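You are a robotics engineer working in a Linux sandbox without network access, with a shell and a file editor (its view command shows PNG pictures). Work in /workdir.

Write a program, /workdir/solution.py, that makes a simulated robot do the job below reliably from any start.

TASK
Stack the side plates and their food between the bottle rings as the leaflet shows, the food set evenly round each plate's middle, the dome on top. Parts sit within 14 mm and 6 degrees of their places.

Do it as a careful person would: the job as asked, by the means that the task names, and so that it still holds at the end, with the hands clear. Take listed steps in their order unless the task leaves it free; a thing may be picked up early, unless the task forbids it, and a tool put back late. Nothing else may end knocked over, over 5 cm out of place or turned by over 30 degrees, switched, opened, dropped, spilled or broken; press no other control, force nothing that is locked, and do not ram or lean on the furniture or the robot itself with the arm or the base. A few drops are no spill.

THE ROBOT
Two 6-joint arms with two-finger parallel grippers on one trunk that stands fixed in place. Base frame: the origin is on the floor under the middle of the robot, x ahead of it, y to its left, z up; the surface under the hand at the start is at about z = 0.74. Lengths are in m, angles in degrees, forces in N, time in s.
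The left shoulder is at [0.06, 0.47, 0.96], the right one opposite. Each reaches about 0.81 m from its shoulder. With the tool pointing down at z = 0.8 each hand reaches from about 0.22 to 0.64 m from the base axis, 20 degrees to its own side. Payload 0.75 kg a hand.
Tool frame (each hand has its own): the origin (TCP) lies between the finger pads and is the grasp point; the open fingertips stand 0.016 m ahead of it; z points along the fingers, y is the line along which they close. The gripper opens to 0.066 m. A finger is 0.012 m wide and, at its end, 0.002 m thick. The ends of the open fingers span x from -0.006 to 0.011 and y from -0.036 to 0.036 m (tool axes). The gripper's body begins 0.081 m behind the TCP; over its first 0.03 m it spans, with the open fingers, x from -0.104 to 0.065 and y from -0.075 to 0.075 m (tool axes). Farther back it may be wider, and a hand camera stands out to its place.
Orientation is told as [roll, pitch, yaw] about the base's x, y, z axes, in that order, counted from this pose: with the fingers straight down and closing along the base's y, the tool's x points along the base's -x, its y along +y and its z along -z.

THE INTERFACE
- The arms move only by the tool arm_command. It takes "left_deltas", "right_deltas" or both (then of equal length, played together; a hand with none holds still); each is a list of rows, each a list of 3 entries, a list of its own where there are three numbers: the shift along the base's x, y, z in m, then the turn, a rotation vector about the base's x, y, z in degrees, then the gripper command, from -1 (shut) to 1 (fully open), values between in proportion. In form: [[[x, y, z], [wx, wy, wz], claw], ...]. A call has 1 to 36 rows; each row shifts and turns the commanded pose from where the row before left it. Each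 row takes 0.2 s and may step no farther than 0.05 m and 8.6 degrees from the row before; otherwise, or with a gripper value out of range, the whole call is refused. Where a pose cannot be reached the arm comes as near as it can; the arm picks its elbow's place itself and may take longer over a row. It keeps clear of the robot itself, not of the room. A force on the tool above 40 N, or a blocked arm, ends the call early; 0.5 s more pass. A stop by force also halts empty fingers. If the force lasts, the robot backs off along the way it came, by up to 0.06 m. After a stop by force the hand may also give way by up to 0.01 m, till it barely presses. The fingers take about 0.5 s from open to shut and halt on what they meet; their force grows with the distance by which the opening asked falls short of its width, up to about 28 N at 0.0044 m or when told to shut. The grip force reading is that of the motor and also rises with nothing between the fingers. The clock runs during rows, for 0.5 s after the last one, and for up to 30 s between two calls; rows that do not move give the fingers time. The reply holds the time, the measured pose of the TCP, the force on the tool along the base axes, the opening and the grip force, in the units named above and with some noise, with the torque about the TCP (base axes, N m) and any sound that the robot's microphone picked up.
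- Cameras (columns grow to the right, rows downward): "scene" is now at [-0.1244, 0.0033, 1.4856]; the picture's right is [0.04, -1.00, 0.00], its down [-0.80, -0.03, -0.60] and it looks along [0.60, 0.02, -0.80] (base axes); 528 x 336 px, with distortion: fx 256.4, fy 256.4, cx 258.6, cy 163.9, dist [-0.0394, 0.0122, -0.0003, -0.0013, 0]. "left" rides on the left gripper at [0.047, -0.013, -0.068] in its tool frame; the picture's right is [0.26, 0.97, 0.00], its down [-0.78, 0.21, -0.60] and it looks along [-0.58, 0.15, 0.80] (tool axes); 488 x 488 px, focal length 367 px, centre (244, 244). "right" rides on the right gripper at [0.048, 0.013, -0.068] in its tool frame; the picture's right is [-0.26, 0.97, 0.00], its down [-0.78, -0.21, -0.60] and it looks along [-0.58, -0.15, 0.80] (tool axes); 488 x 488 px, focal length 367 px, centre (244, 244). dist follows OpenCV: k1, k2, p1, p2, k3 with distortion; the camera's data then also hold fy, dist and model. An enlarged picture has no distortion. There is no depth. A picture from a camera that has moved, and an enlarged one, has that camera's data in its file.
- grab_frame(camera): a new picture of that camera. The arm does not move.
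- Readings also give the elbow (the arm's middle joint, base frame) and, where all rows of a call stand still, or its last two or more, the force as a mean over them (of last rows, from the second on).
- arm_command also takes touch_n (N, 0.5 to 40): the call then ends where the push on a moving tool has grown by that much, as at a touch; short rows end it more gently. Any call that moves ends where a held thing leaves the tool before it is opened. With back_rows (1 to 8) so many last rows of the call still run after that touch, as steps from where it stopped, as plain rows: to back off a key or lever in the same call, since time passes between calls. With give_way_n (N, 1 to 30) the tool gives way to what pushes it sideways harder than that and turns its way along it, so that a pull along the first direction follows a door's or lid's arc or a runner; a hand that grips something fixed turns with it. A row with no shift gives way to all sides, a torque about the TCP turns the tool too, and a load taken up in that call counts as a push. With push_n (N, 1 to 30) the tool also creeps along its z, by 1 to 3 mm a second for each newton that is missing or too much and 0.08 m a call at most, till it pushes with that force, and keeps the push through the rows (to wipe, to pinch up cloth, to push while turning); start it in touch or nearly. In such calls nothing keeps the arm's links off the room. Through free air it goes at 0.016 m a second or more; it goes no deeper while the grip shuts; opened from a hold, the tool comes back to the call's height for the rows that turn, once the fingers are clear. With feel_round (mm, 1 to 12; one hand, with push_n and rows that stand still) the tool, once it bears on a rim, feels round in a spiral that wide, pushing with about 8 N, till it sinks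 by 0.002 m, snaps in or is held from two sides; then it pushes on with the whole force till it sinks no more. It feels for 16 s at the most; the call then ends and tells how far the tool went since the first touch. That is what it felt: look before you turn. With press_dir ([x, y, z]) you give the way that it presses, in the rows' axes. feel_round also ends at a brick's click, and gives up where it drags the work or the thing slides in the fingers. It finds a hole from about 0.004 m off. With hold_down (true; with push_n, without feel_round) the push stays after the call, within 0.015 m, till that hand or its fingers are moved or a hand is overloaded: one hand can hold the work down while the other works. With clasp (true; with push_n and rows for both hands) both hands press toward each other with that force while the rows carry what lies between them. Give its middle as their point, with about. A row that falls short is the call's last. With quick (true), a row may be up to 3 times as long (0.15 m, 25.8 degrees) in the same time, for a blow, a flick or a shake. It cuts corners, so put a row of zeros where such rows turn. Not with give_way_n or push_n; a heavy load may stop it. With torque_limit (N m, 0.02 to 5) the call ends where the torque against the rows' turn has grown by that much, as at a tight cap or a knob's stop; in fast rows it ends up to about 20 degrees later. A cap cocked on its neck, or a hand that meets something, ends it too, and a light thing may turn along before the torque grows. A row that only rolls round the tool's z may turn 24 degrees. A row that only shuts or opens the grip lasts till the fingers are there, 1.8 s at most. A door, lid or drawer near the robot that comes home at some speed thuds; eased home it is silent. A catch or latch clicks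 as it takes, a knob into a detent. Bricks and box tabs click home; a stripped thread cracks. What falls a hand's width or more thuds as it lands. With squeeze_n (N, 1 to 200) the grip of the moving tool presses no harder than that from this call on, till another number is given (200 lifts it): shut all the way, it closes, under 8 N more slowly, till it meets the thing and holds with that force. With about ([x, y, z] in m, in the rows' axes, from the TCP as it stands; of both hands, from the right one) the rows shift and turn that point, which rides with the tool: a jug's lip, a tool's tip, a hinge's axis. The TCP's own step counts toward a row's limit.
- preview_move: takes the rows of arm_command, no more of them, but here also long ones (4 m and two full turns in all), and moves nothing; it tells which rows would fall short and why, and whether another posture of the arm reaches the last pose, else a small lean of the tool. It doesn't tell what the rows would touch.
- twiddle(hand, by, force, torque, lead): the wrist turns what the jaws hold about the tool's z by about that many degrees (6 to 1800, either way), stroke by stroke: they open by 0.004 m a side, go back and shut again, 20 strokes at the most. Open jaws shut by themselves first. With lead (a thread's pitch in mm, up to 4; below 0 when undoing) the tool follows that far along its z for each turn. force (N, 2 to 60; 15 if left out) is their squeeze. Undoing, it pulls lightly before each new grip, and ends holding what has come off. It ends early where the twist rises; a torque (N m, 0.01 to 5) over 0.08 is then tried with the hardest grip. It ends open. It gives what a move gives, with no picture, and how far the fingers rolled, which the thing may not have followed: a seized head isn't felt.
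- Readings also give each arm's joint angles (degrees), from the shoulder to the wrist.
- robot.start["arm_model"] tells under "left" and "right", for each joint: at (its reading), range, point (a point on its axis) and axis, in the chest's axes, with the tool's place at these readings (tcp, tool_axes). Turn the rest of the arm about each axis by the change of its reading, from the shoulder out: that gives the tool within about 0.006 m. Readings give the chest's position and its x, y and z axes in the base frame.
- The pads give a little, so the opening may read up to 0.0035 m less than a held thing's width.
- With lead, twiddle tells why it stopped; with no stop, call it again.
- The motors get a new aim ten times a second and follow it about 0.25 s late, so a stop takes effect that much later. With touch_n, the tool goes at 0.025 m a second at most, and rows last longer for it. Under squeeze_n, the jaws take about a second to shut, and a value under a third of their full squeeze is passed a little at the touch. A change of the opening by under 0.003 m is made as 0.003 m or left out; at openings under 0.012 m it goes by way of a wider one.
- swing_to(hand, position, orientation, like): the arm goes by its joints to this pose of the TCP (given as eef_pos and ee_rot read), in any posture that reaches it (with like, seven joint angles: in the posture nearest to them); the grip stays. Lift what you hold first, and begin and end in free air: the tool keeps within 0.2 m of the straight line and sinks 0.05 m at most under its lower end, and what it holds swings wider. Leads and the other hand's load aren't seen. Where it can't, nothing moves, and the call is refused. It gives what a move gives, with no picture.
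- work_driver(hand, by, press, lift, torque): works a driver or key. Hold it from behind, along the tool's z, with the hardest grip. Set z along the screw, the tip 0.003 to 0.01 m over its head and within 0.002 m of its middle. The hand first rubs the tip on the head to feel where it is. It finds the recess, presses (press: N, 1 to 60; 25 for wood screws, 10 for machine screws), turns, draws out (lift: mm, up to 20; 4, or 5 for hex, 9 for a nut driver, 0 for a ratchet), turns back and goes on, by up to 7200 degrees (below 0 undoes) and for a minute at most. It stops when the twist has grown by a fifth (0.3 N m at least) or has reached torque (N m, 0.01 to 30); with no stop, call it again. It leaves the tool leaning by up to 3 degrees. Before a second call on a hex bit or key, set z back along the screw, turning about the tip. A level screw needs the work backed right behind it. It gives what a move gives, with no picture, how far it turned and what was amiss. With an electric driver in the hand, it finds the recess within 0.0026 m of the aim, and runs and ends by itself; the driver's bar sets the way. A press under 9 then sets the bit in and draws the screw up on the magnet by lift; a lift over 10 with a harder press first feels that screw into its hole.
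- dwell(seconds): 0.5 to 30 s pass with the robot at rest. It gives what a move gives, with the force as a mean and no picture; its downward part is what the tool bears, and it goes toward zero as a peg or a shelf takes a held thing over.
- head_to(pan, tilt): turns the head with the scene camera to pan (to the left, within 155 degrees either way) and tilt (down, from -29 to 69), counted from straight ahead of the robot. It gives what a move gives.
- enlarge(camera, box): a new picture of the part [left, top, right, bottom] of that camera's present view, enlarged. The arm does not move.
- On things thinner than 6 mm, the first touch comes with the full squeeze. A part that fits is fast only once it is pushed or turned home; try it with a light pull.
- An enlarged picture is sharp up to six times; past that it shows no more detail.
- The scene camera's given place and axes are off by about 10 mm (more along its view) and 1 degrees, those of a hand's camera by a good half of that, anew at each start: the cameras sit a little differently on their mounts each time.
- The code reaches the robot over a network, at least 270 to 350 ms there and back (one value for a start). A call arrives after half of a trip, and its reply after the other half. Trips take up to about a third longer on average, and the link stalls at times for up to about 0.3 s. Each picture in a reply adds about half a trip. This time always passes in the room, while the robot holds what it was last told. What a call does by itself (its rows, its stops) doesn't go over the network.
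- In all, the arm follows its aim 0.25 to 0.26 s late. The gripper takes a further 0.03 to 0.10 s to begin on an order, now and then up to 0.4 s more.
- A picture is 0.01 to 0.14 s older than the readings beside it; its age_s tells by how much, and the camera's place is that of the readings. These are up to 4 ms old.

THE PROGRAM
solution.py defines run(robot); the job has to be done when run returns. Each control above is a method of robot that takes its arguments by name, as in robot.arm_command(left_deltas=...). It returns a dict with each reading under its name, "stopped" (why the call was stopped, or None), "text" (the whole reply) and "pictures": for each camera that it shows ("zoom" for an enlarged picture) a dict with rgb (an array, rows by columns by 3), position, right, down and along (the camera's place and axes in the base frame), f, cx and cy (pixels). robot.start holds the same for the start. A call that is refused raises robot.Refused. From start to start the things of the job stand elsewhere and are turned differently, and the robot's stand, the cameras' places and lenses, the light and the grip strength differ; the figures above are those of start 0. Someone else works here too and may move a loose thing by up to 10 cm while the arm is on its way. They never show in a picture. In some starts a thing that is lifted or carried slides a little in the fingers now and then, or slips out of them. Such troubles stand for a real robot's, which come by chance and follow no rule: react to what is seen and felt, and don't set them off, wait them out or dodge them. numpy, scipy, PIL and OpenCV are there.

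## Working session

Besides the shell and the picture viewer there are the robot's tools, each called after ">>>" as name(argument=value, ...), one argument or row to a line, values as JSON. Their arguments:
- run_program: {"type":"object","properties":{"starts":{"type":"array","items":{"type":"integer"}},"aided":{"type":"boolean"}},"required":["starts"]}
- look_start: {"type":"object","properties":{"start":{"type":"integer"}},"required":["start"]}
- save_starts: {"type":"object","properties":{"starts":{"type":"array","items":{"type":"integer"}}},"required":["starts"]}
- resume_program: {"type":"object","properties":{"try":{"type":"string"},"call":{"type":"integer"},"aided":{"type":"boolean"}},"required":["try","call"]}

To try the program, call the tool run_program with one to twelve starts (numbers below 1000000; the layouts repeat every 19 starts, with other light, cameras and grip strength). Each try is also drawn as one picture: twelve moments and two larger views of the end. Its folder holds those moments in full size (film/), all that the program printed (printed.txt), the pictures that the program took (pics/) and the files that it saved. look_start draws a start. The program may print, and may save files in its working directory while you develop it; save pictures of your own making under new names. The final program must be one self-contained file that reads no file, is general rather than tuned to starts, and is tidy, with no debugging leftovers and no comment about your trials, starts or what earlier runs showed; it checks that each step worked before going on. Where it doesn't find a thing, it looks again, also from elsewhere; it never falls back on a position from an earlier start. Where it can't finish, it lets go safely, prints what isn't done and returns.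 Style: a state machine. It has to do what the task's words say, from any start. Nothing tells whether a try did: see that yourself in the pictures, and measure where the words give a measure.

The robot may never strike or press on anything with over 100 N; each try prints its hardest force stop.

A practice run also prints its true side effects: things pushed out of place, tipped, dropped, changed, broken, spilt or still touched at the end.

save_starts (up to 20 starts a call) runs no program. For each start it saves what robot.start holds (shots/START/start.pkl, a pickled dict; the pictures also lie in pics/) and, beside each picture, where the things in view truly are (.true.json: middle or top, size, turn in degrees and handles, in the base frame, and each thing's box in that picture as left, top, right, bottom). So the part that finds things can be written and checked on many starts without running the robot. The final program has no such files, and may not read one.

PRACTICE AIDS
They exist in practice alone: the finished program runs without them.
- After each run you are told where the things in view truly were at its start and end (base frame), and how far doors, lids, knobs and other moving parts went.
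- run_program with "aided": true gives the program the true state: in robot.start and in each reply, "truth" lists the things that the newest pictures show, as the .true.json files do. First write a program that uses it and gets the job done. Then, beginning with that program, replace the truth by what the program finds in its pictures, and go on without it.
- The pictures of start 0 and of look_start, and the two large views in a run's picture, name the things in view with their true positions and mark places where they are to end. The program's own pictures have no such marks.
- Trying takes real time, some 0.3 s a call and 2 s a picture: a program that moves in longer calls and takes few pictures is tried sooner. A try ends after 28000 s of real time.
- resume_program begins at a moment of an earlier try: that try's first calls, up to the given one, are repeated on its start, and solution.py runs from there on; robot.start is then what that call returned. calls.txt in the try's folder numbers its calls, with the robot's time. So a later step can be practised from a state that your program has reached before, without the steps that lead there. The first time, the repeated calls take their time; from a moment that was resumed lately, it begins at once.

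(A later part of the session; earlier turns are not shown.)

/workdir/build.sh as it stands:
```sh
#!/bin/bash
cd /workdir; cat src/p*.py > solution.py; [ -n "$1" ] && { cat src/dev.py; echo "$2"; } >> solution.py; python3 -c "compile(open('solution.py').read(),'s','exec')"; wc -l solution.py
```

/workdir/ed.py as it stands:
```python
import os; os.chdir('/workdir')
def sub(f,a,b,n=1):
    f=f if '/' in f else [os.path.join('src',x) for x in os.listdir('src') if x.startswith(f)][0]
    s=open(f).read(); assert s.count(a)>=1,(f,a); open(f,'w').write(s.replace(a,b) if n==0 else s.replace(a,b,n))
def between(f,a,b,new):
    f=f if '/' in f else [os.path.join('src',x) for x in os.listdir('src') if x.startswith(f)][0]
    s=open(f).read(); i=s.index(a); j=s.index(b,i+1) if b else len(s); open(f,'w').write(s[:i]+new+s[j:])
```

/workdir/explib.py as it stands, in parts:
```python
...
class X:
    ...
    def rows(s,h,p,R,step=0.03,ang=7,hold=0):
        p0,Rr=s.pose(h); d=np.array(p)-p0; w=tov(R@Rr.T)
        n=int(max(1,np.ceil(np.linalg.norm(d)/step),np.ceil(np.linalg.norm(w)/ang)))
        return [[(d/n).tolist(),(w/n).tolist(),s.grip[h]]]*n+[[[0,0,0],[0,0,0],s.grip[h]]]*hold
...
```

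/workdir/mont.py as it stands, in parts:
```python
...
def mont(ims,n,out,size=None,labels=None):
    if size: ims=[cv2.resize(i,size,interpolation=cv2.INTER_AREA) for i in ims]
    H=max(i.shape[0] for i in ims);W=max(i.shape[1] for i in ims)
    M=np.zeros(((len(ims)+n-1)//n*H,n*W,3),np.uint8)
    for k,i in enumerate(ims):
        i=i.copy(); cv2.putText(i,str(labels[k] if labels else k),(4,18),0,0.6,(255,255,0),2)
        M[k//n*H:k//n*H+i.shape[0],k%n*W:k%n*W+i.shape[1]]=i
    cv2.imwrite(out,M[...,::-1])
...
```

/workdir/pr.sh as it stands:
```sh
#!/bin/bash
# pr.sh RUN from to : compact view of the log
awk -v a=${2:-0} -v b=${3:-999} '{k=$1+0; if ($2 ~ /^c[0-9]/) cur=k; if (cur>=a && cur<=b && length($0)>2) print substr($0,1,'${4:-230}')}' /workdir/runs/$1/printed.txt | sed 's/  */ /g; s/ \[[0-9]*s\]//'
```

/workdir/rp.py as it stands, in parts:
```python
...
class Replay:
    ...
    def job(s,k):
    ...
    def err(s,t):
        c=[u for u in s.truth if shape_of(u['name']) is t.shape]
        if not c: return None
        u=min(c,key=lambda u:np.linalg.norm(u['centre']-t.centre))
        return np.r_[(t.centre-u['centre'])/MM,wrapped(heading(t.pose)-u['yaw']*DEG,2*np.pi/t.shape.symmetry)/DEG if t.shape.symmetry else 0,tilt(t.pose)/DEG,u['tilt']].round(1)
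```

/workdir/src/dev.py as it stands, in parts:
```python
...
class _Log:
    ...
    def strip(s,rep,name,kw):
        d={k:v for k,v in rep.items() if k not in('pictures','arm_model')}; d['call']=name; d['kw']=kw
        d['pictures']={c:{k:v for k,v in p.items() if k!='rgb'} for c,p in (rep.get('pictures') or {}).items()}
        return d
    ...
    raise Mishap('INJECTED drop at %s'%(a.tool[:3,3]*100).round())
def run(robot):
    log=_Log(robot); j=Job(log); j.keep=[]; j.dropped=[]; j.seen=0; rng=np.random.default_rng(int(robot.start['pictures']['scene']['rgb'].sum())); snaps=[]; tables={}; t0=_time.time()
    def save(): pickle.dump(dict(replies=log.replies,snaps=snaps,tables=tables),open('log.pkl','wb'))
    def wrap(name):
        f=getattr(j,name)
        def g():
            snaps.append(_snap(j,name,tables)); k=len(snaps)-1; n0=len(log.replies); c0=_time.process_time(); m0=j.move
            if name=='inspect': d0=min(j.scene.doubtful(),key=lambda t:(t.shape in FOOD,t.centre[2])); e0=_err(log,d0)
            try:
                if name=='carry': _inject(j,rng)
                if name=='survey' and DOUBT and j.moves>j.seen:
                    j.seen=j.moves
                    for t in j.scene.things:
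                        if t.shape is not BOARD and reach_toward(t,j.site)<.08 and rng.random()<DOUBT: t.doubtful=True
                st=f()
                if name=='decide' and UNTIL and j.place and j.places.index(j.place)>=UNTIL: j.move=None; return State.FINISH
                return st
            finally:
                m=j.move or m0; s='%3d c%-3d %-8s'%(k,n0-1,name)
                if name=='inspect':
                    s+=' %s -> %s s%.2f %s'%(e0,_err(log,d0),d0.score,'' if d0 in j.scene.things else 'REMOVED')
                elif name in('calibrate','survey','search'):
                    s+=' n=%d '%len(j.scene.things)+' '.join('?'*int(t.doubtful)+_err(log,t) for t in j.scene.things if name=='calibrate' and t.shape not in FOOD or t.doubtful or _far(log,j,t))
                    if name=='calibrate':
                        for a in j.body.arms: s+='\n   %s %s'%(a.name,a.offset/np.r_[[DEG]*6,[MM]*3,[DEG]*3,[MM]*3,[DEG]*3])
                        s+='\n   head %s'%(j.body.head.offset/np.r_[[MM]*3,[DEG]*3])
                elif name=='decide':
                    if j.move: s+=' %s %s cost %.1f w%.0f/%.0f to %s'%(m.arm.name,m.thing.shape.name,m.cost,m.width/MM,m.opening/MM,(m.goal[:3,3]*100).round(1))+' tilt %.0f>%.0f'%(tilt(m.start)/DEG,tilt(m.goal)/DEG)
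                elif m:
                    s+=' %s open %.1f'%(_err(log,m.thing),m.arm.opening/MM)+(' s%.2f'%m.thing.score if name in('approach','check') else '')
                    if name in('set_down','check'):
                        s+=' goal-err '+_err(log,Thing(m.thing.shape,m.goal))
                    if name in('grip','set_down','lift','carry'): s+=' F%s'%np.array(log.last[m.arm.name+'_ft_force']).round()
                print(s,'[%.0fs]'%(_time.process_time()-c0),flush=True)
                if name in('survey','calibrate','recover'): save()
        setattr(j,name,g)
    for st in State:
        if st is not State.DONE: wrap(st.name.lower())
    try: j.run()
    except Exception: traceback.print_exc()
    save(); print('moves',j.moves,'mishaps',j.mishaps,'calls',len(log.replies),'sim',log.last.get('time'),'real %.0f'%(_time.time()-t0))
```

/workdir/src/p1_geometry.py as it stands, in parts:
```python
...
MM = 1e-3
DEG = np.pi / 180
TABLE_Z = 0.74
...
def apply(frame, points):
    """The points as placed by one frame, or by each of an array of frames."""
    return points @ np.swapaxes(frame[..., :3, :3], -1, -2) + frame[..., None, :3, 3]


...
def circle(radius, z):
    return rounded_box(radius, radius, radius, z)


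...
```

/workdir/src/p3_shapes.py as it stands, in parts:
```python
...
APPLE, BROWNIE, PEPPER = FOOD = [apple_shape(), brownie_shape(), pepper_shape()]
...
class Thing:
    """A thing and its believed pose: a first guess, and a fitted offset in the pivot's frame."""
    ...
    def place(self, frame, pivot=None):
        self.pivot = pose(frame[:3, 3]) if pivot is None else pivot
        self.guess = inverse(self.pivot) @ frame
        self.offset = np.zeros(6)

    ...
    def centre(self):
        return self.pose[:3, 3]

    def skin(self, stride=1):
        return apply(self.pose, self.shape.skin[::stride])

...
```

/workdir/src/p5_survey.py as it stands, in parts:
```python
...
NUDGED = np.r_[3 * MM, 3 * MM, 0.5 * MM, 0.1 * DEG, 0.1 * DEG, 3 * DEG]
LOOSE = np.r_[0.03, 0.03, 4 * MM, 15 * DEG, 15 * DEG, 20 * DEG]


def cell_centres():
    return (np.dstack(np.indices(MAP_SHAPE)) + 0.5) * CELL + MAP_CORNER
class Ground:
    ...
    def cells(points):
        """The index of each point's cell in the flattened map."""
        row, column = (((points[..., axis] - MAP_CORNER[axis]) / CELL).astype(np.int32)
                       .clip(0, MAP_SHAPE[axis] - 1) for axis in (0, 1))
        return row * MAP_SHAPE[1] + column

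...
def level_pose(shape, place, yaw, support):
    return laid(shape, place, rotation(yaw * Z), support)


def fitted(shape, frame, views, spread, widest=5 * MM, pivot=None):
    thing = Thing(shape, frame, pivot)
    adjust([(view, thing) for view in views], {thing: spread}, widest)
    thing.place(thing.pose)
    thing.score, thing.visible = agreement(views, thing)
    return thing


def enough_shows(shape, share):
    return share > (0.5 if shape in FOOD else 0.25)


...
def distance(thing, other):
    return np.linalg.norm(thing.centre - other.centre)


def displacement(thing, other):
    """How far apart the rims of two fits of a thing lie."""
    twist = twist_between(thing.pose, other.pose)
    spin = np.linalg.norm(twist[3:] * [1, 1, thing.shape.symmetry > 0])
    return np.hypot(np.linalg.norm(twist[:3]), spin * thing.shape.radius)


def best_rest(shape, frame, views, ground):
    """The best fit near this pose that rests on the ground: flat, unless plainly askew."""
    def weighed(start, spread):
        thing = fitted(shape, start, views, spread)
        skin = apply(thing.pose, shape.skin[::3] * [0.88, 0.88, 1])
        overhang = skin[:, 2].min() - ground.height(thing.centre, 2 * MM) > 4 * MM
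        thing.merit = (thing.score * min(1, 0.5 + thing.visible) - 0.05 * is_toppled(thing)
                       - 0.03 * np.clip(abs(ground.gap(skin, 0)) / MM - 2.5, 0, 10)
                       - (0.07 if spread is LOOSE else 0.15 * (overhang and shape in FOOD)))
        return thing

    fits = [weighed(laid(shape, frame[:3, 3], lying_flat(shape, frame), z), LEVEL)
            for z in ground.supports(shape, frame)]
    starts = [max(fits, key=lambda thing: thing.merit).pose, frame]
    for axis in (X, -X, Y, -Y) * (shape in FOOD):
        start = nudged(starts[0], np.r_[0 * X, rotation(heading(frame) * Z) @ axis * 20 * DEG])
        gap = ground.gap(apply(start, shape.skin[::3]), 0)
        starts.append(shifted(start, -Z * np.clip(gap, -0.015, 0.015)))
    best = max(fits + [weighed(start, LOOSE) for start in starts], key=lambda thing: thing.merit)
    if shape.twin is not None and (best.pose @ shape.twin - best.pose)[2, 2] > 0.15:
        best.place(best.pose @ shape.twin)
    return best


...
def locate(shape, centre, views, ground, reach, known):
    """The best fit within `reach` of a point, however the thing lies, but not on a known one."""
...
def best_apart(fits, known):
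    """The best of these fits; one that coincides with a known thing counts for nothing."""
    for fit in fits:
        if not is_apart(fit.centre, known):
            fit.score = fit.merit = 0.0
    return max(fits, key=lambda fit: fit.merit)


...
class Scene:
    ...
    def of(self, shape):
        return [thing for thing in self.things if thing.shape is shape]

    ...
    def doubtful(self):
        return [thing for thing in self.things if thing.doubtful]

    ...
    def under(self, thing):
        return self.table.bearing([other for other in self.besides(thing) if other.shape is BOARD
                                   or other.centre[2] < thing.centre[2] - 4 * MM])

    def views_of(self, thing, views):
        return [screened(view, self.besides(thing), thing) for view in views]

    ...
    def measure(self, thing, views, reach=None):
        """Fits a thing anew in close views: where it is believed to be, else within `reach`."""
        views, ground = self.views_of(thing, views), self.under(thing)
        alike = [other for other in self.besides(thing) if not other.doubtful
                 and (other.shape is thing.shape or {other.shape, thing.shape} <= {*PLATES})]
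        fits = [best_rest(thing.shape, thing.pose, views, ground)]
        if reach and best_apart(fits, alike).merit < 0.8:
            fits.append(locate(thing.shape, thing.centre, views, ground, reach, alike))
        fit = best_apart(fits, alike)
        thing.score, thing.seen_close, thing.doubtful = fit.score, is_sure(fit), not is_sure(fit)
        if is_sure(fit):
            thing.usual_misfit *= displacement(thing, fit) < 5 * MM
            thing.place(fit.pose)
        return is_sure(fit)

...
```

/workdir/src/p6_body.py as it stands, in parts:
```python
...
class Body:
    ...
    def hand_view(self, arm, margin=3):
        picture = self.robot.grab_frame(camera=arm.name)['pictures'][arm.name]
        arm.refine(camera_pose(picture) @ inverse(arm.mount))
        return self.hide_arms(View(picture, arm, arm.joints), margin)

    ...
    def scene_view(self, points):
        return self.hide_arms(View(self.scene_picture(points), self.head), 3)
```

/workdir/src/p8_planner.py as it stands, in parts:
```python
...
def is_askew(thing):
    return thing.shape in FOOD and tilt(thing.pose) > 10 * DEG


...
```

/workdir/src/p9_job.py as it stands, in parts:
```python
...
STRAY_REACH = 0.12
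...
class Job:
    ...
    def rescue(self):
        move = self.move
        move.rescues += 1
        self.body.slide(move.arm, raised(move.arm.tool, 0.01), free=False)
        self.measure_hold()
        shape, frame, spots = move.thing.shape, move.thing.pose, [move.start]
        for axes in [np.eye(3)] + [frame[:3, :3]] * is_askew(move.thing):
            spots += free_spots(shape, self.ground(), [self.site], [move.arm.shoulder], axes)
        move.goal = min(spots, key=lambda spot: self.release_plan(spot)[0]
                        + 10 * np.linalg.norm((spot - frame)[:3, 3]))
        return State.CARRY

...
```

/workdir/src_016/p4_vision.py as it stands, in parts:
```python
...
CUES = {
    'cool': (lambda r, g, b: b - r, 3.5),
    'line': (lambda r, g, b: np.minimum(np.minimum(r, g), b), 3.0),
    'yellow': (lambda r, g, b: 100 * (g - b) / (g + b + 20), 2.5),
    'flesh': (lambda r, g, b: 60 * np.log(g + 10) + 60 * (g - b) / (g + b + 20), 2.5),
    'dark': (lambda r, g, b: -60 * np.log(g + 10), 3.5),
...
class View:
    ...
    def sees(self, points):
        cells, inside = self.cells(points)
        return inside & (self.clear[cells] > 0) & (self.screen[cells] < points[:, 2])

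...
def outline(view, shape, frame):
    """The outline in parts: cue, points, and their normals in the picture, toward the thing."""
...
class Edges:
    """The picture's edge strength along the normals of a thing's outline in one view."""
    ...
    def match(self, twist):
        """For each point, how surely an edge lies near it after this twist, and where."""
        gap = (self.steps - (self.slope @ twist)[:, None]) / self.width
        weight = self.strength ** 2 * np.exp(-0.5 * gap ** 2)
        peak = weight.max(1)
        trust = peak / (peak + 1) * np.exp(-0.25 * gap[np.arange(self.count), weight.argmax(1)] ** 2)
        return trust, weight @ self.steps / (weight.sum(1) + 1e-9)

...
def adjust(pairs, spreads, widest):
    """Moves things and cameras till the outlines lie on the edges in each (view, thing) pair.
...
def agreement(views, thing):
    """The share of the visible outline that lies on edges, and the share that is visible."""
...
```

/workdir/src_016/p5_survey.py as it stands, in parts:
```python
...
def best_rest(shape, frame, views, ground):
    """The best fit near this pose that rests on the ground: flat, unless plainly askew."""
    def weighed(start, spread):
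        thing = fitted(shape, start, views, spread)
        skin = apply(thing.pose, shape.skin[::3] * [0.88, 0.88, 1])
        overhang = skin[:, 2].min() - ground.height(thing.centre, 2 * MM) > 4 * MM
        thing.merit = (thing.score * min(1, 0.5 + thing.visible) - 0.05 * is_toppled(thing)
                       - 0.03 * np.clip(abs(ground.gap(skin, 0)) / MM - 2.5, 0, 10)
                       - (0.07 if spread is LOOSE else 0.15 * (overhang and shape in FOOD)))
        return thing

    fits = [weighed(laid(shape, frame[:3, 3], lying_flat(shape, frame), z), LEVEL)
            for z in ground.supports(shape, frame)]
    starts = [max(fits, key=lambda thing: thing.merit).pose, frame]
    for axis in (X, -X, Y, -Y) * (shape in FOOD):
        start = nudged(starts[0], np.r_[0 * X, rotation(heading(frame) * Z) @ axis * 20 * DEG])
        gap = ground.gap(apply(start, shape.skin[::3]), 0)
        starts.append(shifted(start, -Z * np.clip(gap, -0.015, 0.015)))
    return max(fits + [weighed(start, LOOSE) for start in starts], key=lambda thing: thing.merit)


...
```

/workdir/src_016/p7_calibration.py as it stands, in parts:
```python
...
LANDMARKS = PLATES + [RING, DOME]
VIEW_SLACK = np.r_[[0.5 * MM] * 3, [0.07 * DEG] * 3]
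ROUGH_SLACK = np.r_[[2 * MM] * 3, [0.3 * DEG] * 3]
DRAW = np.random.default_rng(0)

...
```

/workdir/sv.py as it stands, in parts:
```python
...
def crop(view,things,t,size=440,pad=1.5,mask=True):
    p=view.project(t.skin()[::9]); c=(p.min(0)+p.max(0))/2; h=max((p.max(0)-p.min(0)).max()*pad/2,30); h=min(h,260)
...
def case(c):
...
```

```bash
cd /workdir && cat > e8.py <<'E'
from ed import *
sub('p9',"for axes in [np.eye(3)] + [frame[:3, :3]] * is_askew(move.thing):","for axes in [np.eye(3), frame[:3, :3]] if is_askew(move.thing) else [np.eye(3)]:")
sub('src/dev.py',"                print(s,'[%.0fs]'%(_time.process_time()-c0),flush=True)","                print(s,'[%.0fs]'%(_time.process_time()-c0),flush=True)")
sub('src/dev.py',"def run(robot):\n","import builtins\n_SHORT=[]\ndef print(*a,**k):\n    s=' '.join(map(str,a)); open('states.txt','a').write(s+'\\n')\n    if not s[:3].strip().isdigit(): _SHORT.append(s[:70])\ndef run(robot):\n")
sub('src/dev.py',"    except Exception: traceback.print_exc()","    except Exception: print(traceback.format_exc()); _SHORT.append(traceback.format_exc()[-300:])")
open('src/dev.py','a').write("    builtins.print(' | '.join(_SHORT[-9:]))\n")
E
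python3 e8.py; sed -i 's#/workdir/runs/$1/printed.txt#$(ls /workdir/runs/$1/states.txt /workdir/runs/$1/printed.txt 2>/dev/null | tail -1)#' pr.sh;  ./pr.sh 017_start51 10 107 150 | grep -v -E " (grip|lift|set_down|decide|survey n=14 *)( |$)" | cut -c1-140 | head -90; cat t_in2.py
```

```text
 11 c103 approach appl(3 -3 -1 y-1 t0/0) open 66.1 s0.76
 14 c121 carry appl(-20 22 23 y-11 t0/0) open 0.0 F[ 2. 1. -4.]
carry: INJECTED drop at [39. -4. 90.]
 15 c126 recover appl(8 -7 -0 y-0 t1/0) open 40.0
 18 c134 inspect appl(8 -7 -0 y-0 t1/0) -> appl(3 -3 -0 y-0 t0/0) s0.71
 21 c147 approach appl(3 -3 -1 y-0 t0/0) open 66.1 s0.74
 24 c164 carry appl(26 -111 23 y16 t1/0) open 0.0 F[-3. -2. -4.]
carry: INJECTED drop at [ 46. -21. 88.]
 25 c169 recover appl(4 -2 -0 y-1 t0/0) open 40.0
 28 c177 inspect appl(4 -2 -0 y-1 t0/0) -> appl(2 -3 -1 y0 t0/0) s0.76
 31 c190 approach appl(1 -3 -1 y-0 t0/0) open 66.1 s0.80
 34 c207 carry appl(-1 -5 0 y-0 t0/1) open 26.6 F[2. 0. 3.]
 36 c217 check appl(-2 -5 -0 y-1 t0/0) open 65.5 s0.87 goal-err appl(-3 -6 -1 y-1 t0/0)
 39 c225 approach appl(4 -2 -1 y-1 t0/0) open 65.5 s0.65
 42 c245 carry appl(-60 -6 23 y0 t1/0) open 0.0 F[-4. 1. 2.]
carry: INJECTED drop at [ 47. -40. 86.]
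 43 c251 recover appl(16 -29 28 y43 t70/116) open 40.0
 46 c259 inspect appl(16 -29 28 y43 t70/116) -> appl(1 -4 -1 y-2 t124/116) s0.81
 49 c271 approach appl(4 -3 -0 y-1 t0/0) open 66.1 s0.69
 52 c286 carry appl(0 -5 0 y-1 t0/0) open 26.3 F[ 3. -1. 3.]
 54 c301 check appl(-0 -5 -0 y-1 t0/0) open 66.1 s0.90 goal-err appl(1 -5 -1 y-1 t0/0)
 57 c309 approach appl(-0 -4 -0 y1 t115/116) open 66.1 s0.84
 60 c330 carry appl(2 -3 1 y0 t124/127) open 53.8 F[-10. -8. 1.]
 62 c341 check appl(2 -3 -0 y2 t125/133) open 65.9 s0.73 goal-err appl(1 -2 -0 y-1 t124/133)
 65 c349 approach appl(-0 2 0 y180 t110/133) open 65.9 s0.66
approach: there is no sure grasp on the apple piece
 66 c354 recover appl(-0 2 0 y180 t110/133) open 65.9
 69 c362 approach appl(0 3 2 y-178 t116/133) open 66.1 s0.78
 72 c385 carry appl(8 -2 6 y177 t38/147) open 54.7 F[-10. 3. 3.]
 74 c396 check appl(3 9 11 y173 t37/110) open 65.7 s0.44 goal-err appl(4 11 10 y174 t37/110)
 77 c405 inspect appl(3 9 11 y173 t37/110) -> appl(3 9 11 y173 t37/110) s0.53 REMOVED
 80 c419 inspect appl(-16 -6 4 y62 t0/110) -> appl(-16 -6 4 y62 t0/110) s0.55 REMOVED
 83 c433 inspect appl(166 236 13 y143 t0/0) -> appl(166 236 13 y143 t0/0) s0.52 REMOVED
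 84 c443 survey n=13 navy(-1 -4 0 y0 t0/0) appl(-2 -5 -0 y-1 t0/0)
 86 c447 search n=14 navy(-1 -4 0 y0 t0/0) appl(-2 -5 -0 y-1 t0/0) appl(-0 -5 -0 y-1 t0/0) ?appl(7 -5 7 y179 t10/110)
 89 c464 inspect appl(7 -5 7 y179 t10/110) -> appl(8 -4 4 y-179 t0/110) s0.59
 92 c478 inspect appl(8 -4 4 y-179 t0/110) -> appl(8 -4 4 y-179 t0/110) s0.54 REMOVED
 95 c492 inspect appl(167 236 13 y143 t0/0) -> appl(167 236 13 y143 t0/0) s0.49 REMOVED
 96 c501 survey n=13 navy(-1 -4 0 y0 t0/0) appl(-2 -5 -0 y-1 t0/0)
 98 c505 search n=14 navy(-1 -4 0 y0 t0/0) appl(-2 -5 -0 y-1 t0/0) appl(-0 -5 -0 y-1 t0/0) ?appl(9 -3 4 y180 t0/110)
101 c514 inspect appl(9 -3 4 y180 t0/110) -> appl(9 -3 4 y180 t0/110) s0.58 REMOVED
104 c527 inspect appl(167 236 13 y143 t0/0) -> appl(167 236 13 y143 t0/0) s0.52 REMOVED
105 c535 survey n=13 navy(-1 -4 0 y0 t0/0) appl(-2 -5 -0 y-1 t0/0)
107 c539 search n=14 navy(-1 -4 0 y0 t0/0) appl(-2 -5 -0 y-1 t0/0) appl(-0 -5 -0 y-1 t0/0) ?appl(8 -5 7 y180 t8/110)
from rp import *
for a in sys.argv[1:]:
    d,ks=a.split(':'); R=Replay(d)
    for k in map(int,ks.split(',')):
        j=R.job(k); sc=j.scene
        t=min(sc.doubtful(), key=lambda thing: (thing.shape in FOOD, thing.centre[2]))
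        old=sc.measure
        def m(thing,views,reach=None):
            V=sc.views_of(thing,views); g=sc.under(thing)
            f=best_rest(thing.shape,thing.pose,V,g); l=locate(thing.shape,thing.centre,V,g,reach,[o for o in sc.of(thing.shape) if o is not thing])
            print(d,k,thing.shape.name,'shows',[round(agreement([v],thing)[1],2) for v in V],'here s%.2f v%.2f d%.0f'%(f.score,f.visible,displacement(f,thing)/MM),'located s%.2f v%.2f d%.0f'%(l.score,l.visible,distance(l,thing)/MM),[round(agreement([v],l)[1],2) for v in V],flush=True)
            return True
        sc.measure=m; j.inspect()
```

```bash
cd /workdir && cat > t_iv.py <<'E'
"t_iv.py RUN:k,.. : replay INSPECT states and draw the views with the best fit"
from sv import *
def inspect_views(R,k):
    j=R.job(k); sc=j.scene; got=[]
    end=R.snaps[k+1]['call']; t=min(sc.doubtful(), key=lambda thing: (thing.shape in FOOD, thing.centre[2]))
    V=[j.body.scene_view(t.centre+circle(STRAY_REACH+t.shape.radius,0))]
    for i in range(R.i,end):
        r=R.replies[i]
        if r['call']=='grab_frame': V.append(j.body.hand_view(next(a for a in j.body.arms if a.name==r['kw']['camera'])))
    return j,t,V
if __name__=='__main__':
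  ims=[];lab=[]
  for a in sys.argv[1:]:
    d,ks=a.split(':'); R=Replay(d)
    for k in map(int,ks.split(',')):
        j,t,V=inspect_views(R,k); sc=j.scene; V=sc.views_of(t,V); g=sc.under(t)
        f=max([best_rest(t.shape,t.pose,V,g),locate(t.shape,t.centre,V,g,STRAY_REACH,[o for o in sc.of(t.shape) if o is not t])],key=lambda f:f.merit)
        print(k,R.err(f),f.centre,round(f.score,2),[np.round(agreement([v],f),2) for v in V])
        for v in V[:4]: ims.append(crop(v,[f],f,pad=2)); lab.append(str(k))
  mont(ims,4,'v/o.png',None,lab)
E
python3 t_iv.py 017_start51:77,92,122
```

```text
77 [   7.4   -3.9    4.2 -176.9    0.   110. ] [0.5164 0.4541 0.7532] 0.53 [array([0.37, 0.82]), array([0.64, 1.  ]), array([0.46, 0.85]), array([0.58, 1.  ])]
92 [   7.2   -3.5    4.1 -176.5    0.   110. ] [0.5162 0.4545 0.7531] 0.54 [array([0.4 , 0.81]), array([0.66, 1.  ]), array([0.5 , 0.81]), array([0.54, 1.  ])]
122 [146.9 187.7  -5.5 121.  124.5   0. ] [ 0.5779 -0.2603  0.7545] 0.59 [array([0.54, 1.  ]), array([0.59, 1.  ]), array([0.55, 1.  ]), array([0.64, 1.  ])]
```

View /workdir/v/o.png

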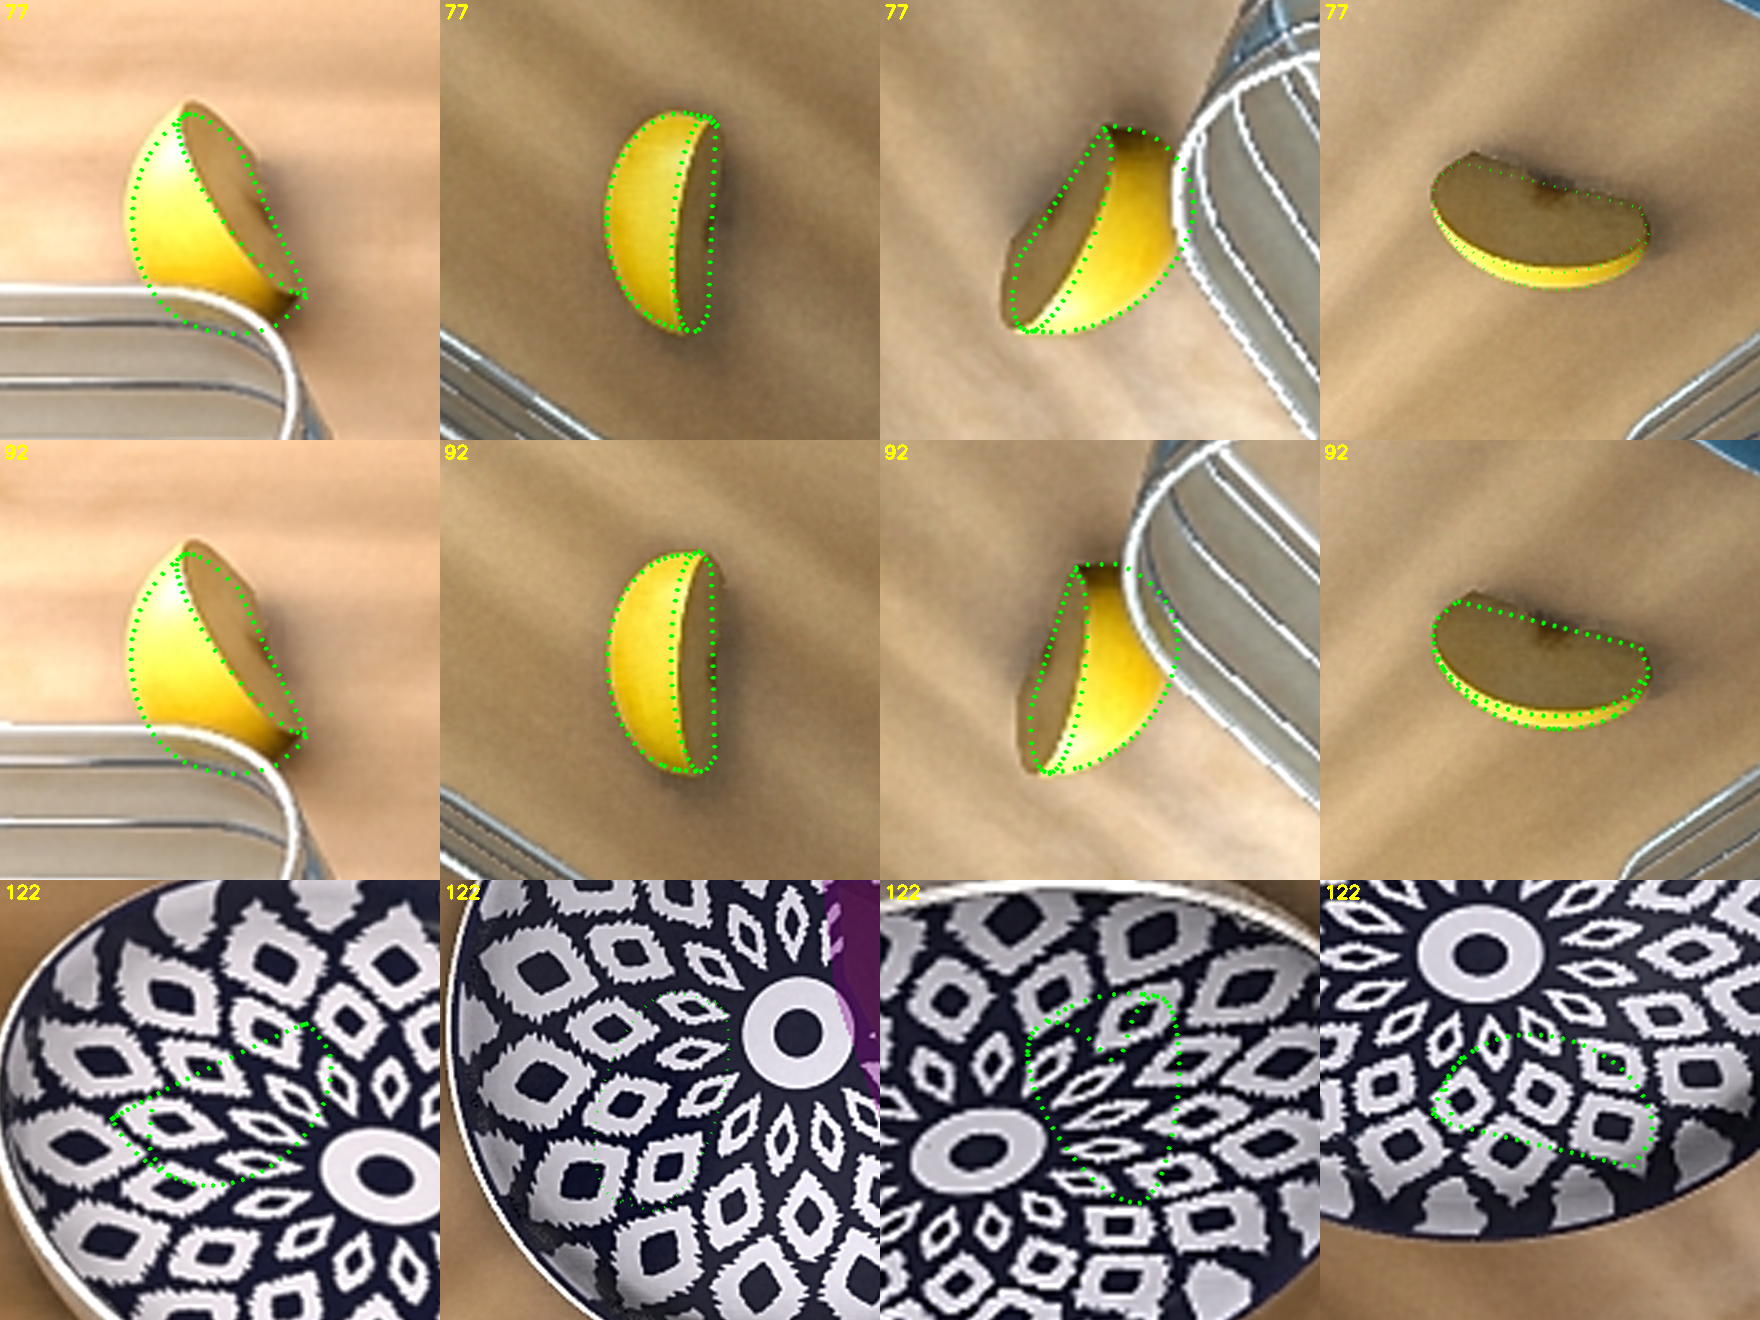

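```bash
cd /workdir && cat > e8.py <<'E'
from ed import *
sub('p5','''    best = max(fits + [weighed(start, LOOSE) for start in starts], key=lambda thing: thing.merit)
    if shape.twin is not None and (best.pose @ shape.twin - best.pose)[2, 2] > 0.15:
        best.place(best.pose @ shape.twin)
    return best
''','''    return max(fits + [weighed(start, LOOSE) for start in starts], key=lambda thing: thing.merit)
''')
sub('p7','''VIEW_SLACK = np.r_[[0.5 * MM] * 3, [0.07 * DEG] * 3]
ROUGH_SLACK = np.r_[[2 * MM] * 3, [0.3 * DEG] * 3]
''','')
sub('p5','''LOOSE = np.r_[0.03, 0.03, 4 * MM, 15 * DEG, 15 * DEG, 20 * DEG]
''','''LOOSE = np.r_[0.03, 0.03, 4 * MM, 15 * DEG, 15 * DEG, 20 * DEG]
VIEW_SLACK = np.r_[[0.5 * MM] * 3, [0.07 * DEG] * 3]
ROUGH_SLACK = np.r_[[2 * MM] * 3, [0.3 * DEG] * 3]
''')
between('p5','def fitted(','def enough_shows','''def warm_share(views, thing):
    """How much of a piece shows in a warm colour, as all the food does."""
    points, warm = apply(thing.pose, 0.6 * thing.shape.skin[::40]), [[True]]
    for view in views:
        colours = view.rgb[view.cells(points[view.sees(points)])[0]].astype(float)
        warm.append(CUES['warm'][0](*colours.T) > 8)
    return np.concatenate(warm).mean()


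def judge(views, thing):
    thing.score, thing.visible = agreement(views, thing)
    if thing.shape in FOOD:
        thing.score *= min(1, warm_share(views, thing) / 0.7)


def fitted(shape, frame, views, spread, widest=5 * MM, pivot=None):
    thing = Thing(shape, frame, pivot)
    adjust([(view, thing) for view in views], {thing: spread}, widest)
    thing.place(thing.pose)
    judge(views, thing)
    return thing


def reconciled(views, thing):
    """The views, each with its camera set a little aside so as to agree with the thing."""
    views = [copy.copy(view) for view in views]
    adjust([(view, thing) for view in views], dict.fromkeys(views, ROUGH_SLACK), 3 * MM)
    return views


def likelier_twin(fit, before):
    """Of the poses that look alike, the one that is more upright and less turned from before."""
    twins = [fit.pose] if fit.shape.twin is None else [fit.pose, fit.pose @ fit.shape.twin]
    return max(twins, key=lambda frame: frame[2, 2] + np.sign(frame[:3, 0] @ before[:3, 0]) / 4)


''')
sub('p5','''        fit = best_apart(fits, alike)
        thing.score,''','''        fit = best_apart(fits, alike)
        if fit.score > 0.4:
            judge(reconciled(views, fit), fit)
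        thing.score,''')
sub('p5','''            thing.usual_misfit *= displacement(thing, fit) < 5 * MM
            thing.place(fit.pose)''','''            thing.usual_misfit *= displacement(thing, fit) < 5 * MM
            thing.place(likelier_twin(fit, thing.pose))''')
E
python3 e8.py; cat > t_ws.py <<'E'
"scores (strict, reconciled) and warm share in logged inspect/approach/check states"
from t_iv import *
for d in sys.argv[1:]:
    R=Replay(d); rows={}
    for k,n in enumerate(R.snaps[:-1]):
        if n['state']=='inspect':
            j,t,V=inspect_views(R,k); sc=j.scene; t2=[Thing(t.shape,p) for a,p in R.snaps[k+1]['things'] if SH[a] is t.shape]
            t2=min(t2,key=lambda u:distance(u,t),default=t); f=t2 if distance(t2,t)<.15 else t
        elif n['state']=='approach' and R.snaps[k+1]['state']=='grip':
            r,j,V,t=case((d,k)); f=t; sc=j.scene
        else: continue
        V=sc.views_of(t,V); f=best_rest(t.shape,f.pose,V,sc.under(t)); s0=agreement(V,f)[0]; s1=agreement(reconciled(V,f),f)[0]
        e=R.err(f); tag='' if e is not None and np.linalg.norm(e[:3])<15 else '!'
        rows.setdefault(t.shape.name[:4],[]).append('%s%s%.0f>%.0f%s'%(tag,n['state'][0],100*s0,100*s1,'/%.0f'%(100*warm_share(V,f)) if t.shape in FOOD else ''))
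    print(d,' ; '.join(a+' '+' '.join(b) for a,b in rows.items()),flush=True)
E
(python3 t_ws.py 017_start51 016_start38 016_start44 014_start3 014_start5 > v/r0.txt 2>&1 &); python3 t_ws.py 017_start49 016_start42 014_start10 014_start7 014_start11 017_start53; sleep 20; cat v/r0.txt
```

```text
017_start49 navy a93>93 ; appl a75>75/100 i76>78/100 a75>76/100 i81>82/100 a84>85/100 i82>85/100 a82>83/100 a74>75/100 a82>82/100 !a79>79/100
016_start42 navy a91>93 ; appl a76>76/100 a74>77/100 a75>78/100 !a81>82/100 ; bott a88>91 !a90>91 a88>90 !a90>91 ; pale a94>96 !a96>96 ; brow a86>87/100 a80>80/94 ; patt a83>84 ; pepp a88>89/93 a86>87/91 ; dome a81>82
014_start10 navy a88>91 ; appl a79>79/100 a73>76/100 !a85>86/100 a78>79/100 !a87>88/100 ; bott a87>92 !a88>89 a89>90 !a90>90 ; pale a94>96 !a92>94 ; brow a77>78/100 a69>69/100 ; patt a72>73 ; pepp a86>88/100 a84>86/100 ; dome a83>84
014_start7 navy a85>89 !a86>87 !a86>87 !a86>87 ; appl a71>73/100 a71>72/100 a74>75/100 ; bott a91>91 !a93>93 !a91>91 !a92>93 !a93>94 ; pale a90>91 !a93>94 ; brow a84>85/100 a73>72/100 ; patt a72>77 ; pepp a84>87/100 a80>81/100 ; dome a84>86
014_start11 navy a88>89 ; appl a74>76/100 a77>77/100 a77>76/100 a76>76/100 ; bott a92>92 a94>95 !a93>93 ; pale a93>96 !a79>82 ; brow a79>81/100 a83>83/100 ; patt a68>74 ; pepp a79>80/100 a82>85/100 ; dome a82>84
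017_start53 navy a90>91 ; appl a75>77/100 i77>77/100 a74>74/100 i86>86/100 a74>75/100 a81>83/100 i87>88/100 a75>77/100 a85>86/100 !a83>83/100
017_start51 navy a91>93 ; appl a76>76/100 i71>71/100 a74>75/100 i76>76/100 a80>80/100 a65>67/100 i81>84/100 a69>71/100 a84>86/100 !a78>79/70 i53>56/99 i23>28/100 !i25>28/54 i59>61/99 i54>57/99 !i23>28/65 i57>58/99 !i24>32/62 i52>54/99 !i30>31/62 i55>59/99 !i59>62/0 !i54>58/0 !i43>46/0
016_start38 navy a84>86 ; appl a77>78/100 i87>89/100 a74>75/100 a75>77/100 a83>84/100 a82>85/100 a85>86/100 ; bott a93>93 a88>90 !a88>88 ; pale a91>93 !a94>96 i91>92 ; brow i71>72/100 a69>69/100 a78>79/100 ; patt a71>74 i84>86 a68>71 ; pepp a84>86/98 a68>74/100 ; dome a83>86
016_start44 navy a88>89 ; appl a69>70/100 a71>71/100 a72>72/100 ; bott a91>92 a91>93 !a90>90 ; pale a92>92 !a95>96 ; brow a88>89/100 a83>86/100 ; patt a73>76 ; pepp a86>88/95 a85>87/96 ; dome a83>85
014_start3 navy a86>88 ; appl a74>76/100 a75>76/100 a78>78/100 ; bott a90>91 a94>95 !a90>90 ; pale a91>94 !a95>96 ; brow a90>90/100 a81>86/100 ; patt a76>78 ; pepp a84>87/97 a73>78/100 ; dome a81>83
014_start5 navy a88>89 ; appl a79>79/100 a72>74/100 a75>78/100 ; bott a92>93 !a88>89 a91>91 !a88>89 ; pale a96>96 !a92>93 ; brow a86>89/100 a86>88/100 ; patt a67>70 !a63>65 !a63>65 ; pepp a86>89/100 a84>87/100 ; dome a82>83
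```

```bash
cd /workdir && cat > t_m.py <<'E'
from t_iv import *
R=Replay('017_start51'); ims=[]
for k in (77,101):
    j,t,V=inspect_views(R,k); sc=j.scene; V=sc.views_of(t,V); g=sc.under(t)
    f=best_rest(APPLE,level_pose(APPLE,[.516,.454],33*DEG,TABLE_Z),V,g); W=reconciled(V,f)
    print([np.round(agreement([v],f),2) for v in V],[np.round(agreement([v],f),2) for v in W],[v.offset/np.r_[[MM]*3,[DEG]*3] for v in W])
    for v in W:
        u=fitted(APPLE,f.pose,[v],LOOSE); print(u.score,R.err(u),[(c,len(p)) for c,p,n in outline(v,APPLE,f.pose)],Edges(v,f,MM).match(np.zeros(6))[0].round(1))
    ims+=[crop(v,[f],f,pad=1.6) for v in W]
mont(ims,4,'v/o.png')
E
python3 t_m.py
```

```text
[array([0.37, 0.82]), array([0.64, 1.  ]), array([0.46, 0.85]), array([0.58, 1.  ])] [array([0.41, 0.81]), array([0.64, 1.  ]), array([0.5 , 0.84]), array([0.63, 1.  ])] [array([-0.0942, -0.3025,  0.1106, -0.0574, -0.0093, -0.0468]), array([ 0.0635,  0.6314,  0.7167, -0.0146, -0.0322, -0.0147]), array([-0.2374, -0.6271,  0.3638, -0.0353, -0.0113, -0.0356]), array([-0.163 ,  0.4469,  1.3496,  0.0337, -0.0549,  0.0182])]
0.6760745216503183 [  -5.2  -11.     3.8 -174.4   18.7  110. ] [('yellow', 35), ('flesh', 23), ('yellow', 22)] [0.8 0.8 0.9 0.7 0.7 0.9 0.9 0.6 0.3 0.  0.  0.1 0.1 0.2 0.4 0.5 0.6 0.7 0.8 0.8 0.  0.4 0.4 0.3 0.3 0.4 0.7 0.8 0.8 0.8 0.5 0.2 0.3 0.4 0.4 0.3 0.2 0.1 0.  0.1 0.1 0.1 0.  0.8 0.9 1.  0.9
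 1.  0.9 0.9 0.8 0.4 0.4 0.1 0.1 0.  0.  0.  0.  0.1 0.2 0.2 0.1 0.  0. ]
0.7364671837361757 [  6.2  -5.2   1.6 179.8  12.6 110. ] [('yellow', 35), ('flesh', 23), ('yellow', 26)] [1.  0.9 0.9 0.9 0.9 0.9 0.9 0.9 0.9 0.9 1.  1.  1.  1.  0.9 0.9 0.7 0.9 0.9 0.9 0.9 1.  0.9 0.9 0.9 0.9 0.9 1.  0.9 0.9 1.  1.  1.  1.  1.  0.1 0.3 0.3 0.3 0.2 0.2 0.2 0.3 0.3 0.4 0.3 0.4
 0.6 0.8 0.8 0.8 0.7 0.6 0.3 0.3 0.2 0.6 0.9 0.5 0.8 0.9 0.9 0.9 0.9 0.8 0.7 0.7 0.7 0.7 0.5 0.5 0.2 0.3 0.1 0.2 0.4 0.5 0.7 0.4 0.3 0.1 0.  0.  0. ]
0.7830787529327096 [   0.8   -5.4    2.4 -170.3   31.3  110. ] [('yellow', 33), ('flesh', 26), ('yellow', 22)] [0.7 0.7 0.7 0.7 0.7 0.8 0.8 0.8 0.8 0.9 0.9 0.9 0.7 0.7 0.8 0.8 1.  1.  1.  1.  0.1 0.  0.2 0.  0.4 0.7 0.  0.  0.3 0.3 0.1 0.2 0.4 0.7 0.8 0.8 0.7 0.5 0.3 0.5 0.4 0.3 0.1 0.  0.  0.1 0.9
 0.9 1.  1.  1.  0.9 0.9 0.8 0.7 0.7 0.6 0.4 0.1 0.  0.1 0.4 0.4 0.1 0.  0.  0.  0. ]
0.6794584246907689 [   7.5   -2.     3.2 -179.7    8.8  110. ] [('yellow', 35), ('flesh', 21), ('yellow', 22)] [0.6 0.7 0.7 0.8 0.9 0.9 0.8 0.8 0.7 0.7 0.8 0.8 0.9 0.9 0.9 0.9 0.9 0.9 0.9 0.9 0.9 0.9 0.9 1.  1.  1.  0.9 0.9 0.9 0.9 0.8 0.8 0.8 0.7 0.4 0.1 0.2 0.  0.1 0.1 0.2 0.4 0.2 0.2 0.5 0.6 0.5
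 0.4 0.4 0.4 0.4 0.  0.  0.  0.  0.  0.7 0.9 0.9 0.9 0.9 0.9 0.9 0.9 0.7 0.7 0.9 0.7 0.7 0.7 0.7 0.7 0.7 0.7 0.7 0.6 0.6 0.3]
[array([0.39, 0.81]), array([0.63, 1.  ]), array([0.54, 1.  ]), array([0.79, 0.53])] [array([0.42, 0.81]), array([0.62, 1.  ]), array([0.56, 1.  ]), array([0.79, 0.53])] [array([-0.0608, -0.2906,  0.1318, -0.0487, -0.0155, -0.0318]), array([-0.1932,  0.5875,  0.7736, -0.014 , -0.0097,  0.0412]), array([-0.1029,  0.2119,  0.7772,  0.0258, -0.0257, -0.0046]), array([-0.1262, -0.2249,  0.1041, -0.0471, -0.0038,  0.0069])]
0.4246841419108057 [ -3.6  -5.9   3.7 179.8  18.5 110. ] [('yellow', 35), ('flesh', 23), ('yellow', 22)] [0.8 0.8 0.8 0.7 0.7 0.9 0.9 0.7 0.4 0.1 0.1 0.1 0.2 0.2 0.4 0.5 0.6 0.7 0.7 0.8 0.  0.3 0.4 0.3 0.5 0.7 0.8 0.8 0.8 0.8 0.7 0.4 0.4 0.4 0.3 0.2 0.2 0.  0.  0.1 0.1 0.2 0.  0.8 0.9 1.  0.9
 0.9 0.9 0.9 0.8 0.5 0.4 0.1 0.1 0.  0.  0.  0.  0.1 0.2 0.2 0.1 0.  0. ]
0.7445040483148867 [   7.1   -4.8    4.3 -180.     9.9  110. ] [('yellow', 34), ('flesh', 22), ('yellow', 23)] [0.9 0.9 0.9 0.9 0.9 1.  1.  1.  1.  1.  1.  0.9 0.6 0.3 0.9 0.9 0.9 0.9 0.9 0.9 0.9 0.8 0.8 0.9 0.9 0.9 0.9 0.9 1.  1.  0.9 0.9 0.9 0.9 0.5 0.4 0.4 0.5 0.4 0.5 0.2 0.6 0.5 0.4 0.6 0.7 0.7
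 0.6 0.5 0.4 0.3 0.2 0.  0.  0.5 0.9 0.7 0.9 0.9 1.  0.9 0.9 0.9 0.7 0.5 0.5 0.5 0.2 0.4 0.1 0.1 0.2 0.1 0.3 0.4 0.4 0.1 0.1 0.1]
0.6248815733058118 [  8.4   2.7   1.3 176.7  15.8 110. ] [('yellow', 33), ('flesh', 25), ('yellow', 21)] [0.7 0.7 0.7 0.7 0.8 0.8 0.9 0.9 0.9 0.8 0.9 0.9 0.9 0.9 0.9 0.9 0.9 0.9 0.9 0.9 0.9 1.  1.  1.  1.  1.  1.  1.  1.  1.  1.  0.9 0.8 0.  0.  0.  0.  0.  0.  0.  0.  0.1 0.1 0.1 0.  0.  0.1
 0.1 0.1 0.2 0.4 0.5 0.3 0.3 0.2 0.2 0.1 0.  0.  0.7 0.9 0.8 0.9 0.9 0.9 0.9 0.9 0.9 0.7 0.7 0.7 0.7 0.6 0.6 0.6 0.5 0.4 0.2 0. ]
0.6281519288617273 [  12.5   -4.2    4.1 -179.9    5.9  110. ] [('yellow', 34), ('flesh', 24)] [0.6 0.6 0.7 0.7 0.8 0.8 0.8 0.9 0.8 0.9 0.9 0.9 0.8 0.9 0.9 0.9 0.9 0.9 0.9 0.9 0.9 0.9 0.9 0.9 0.9 0.9 0.9 0.9 0.7 0.8 0.8]
```

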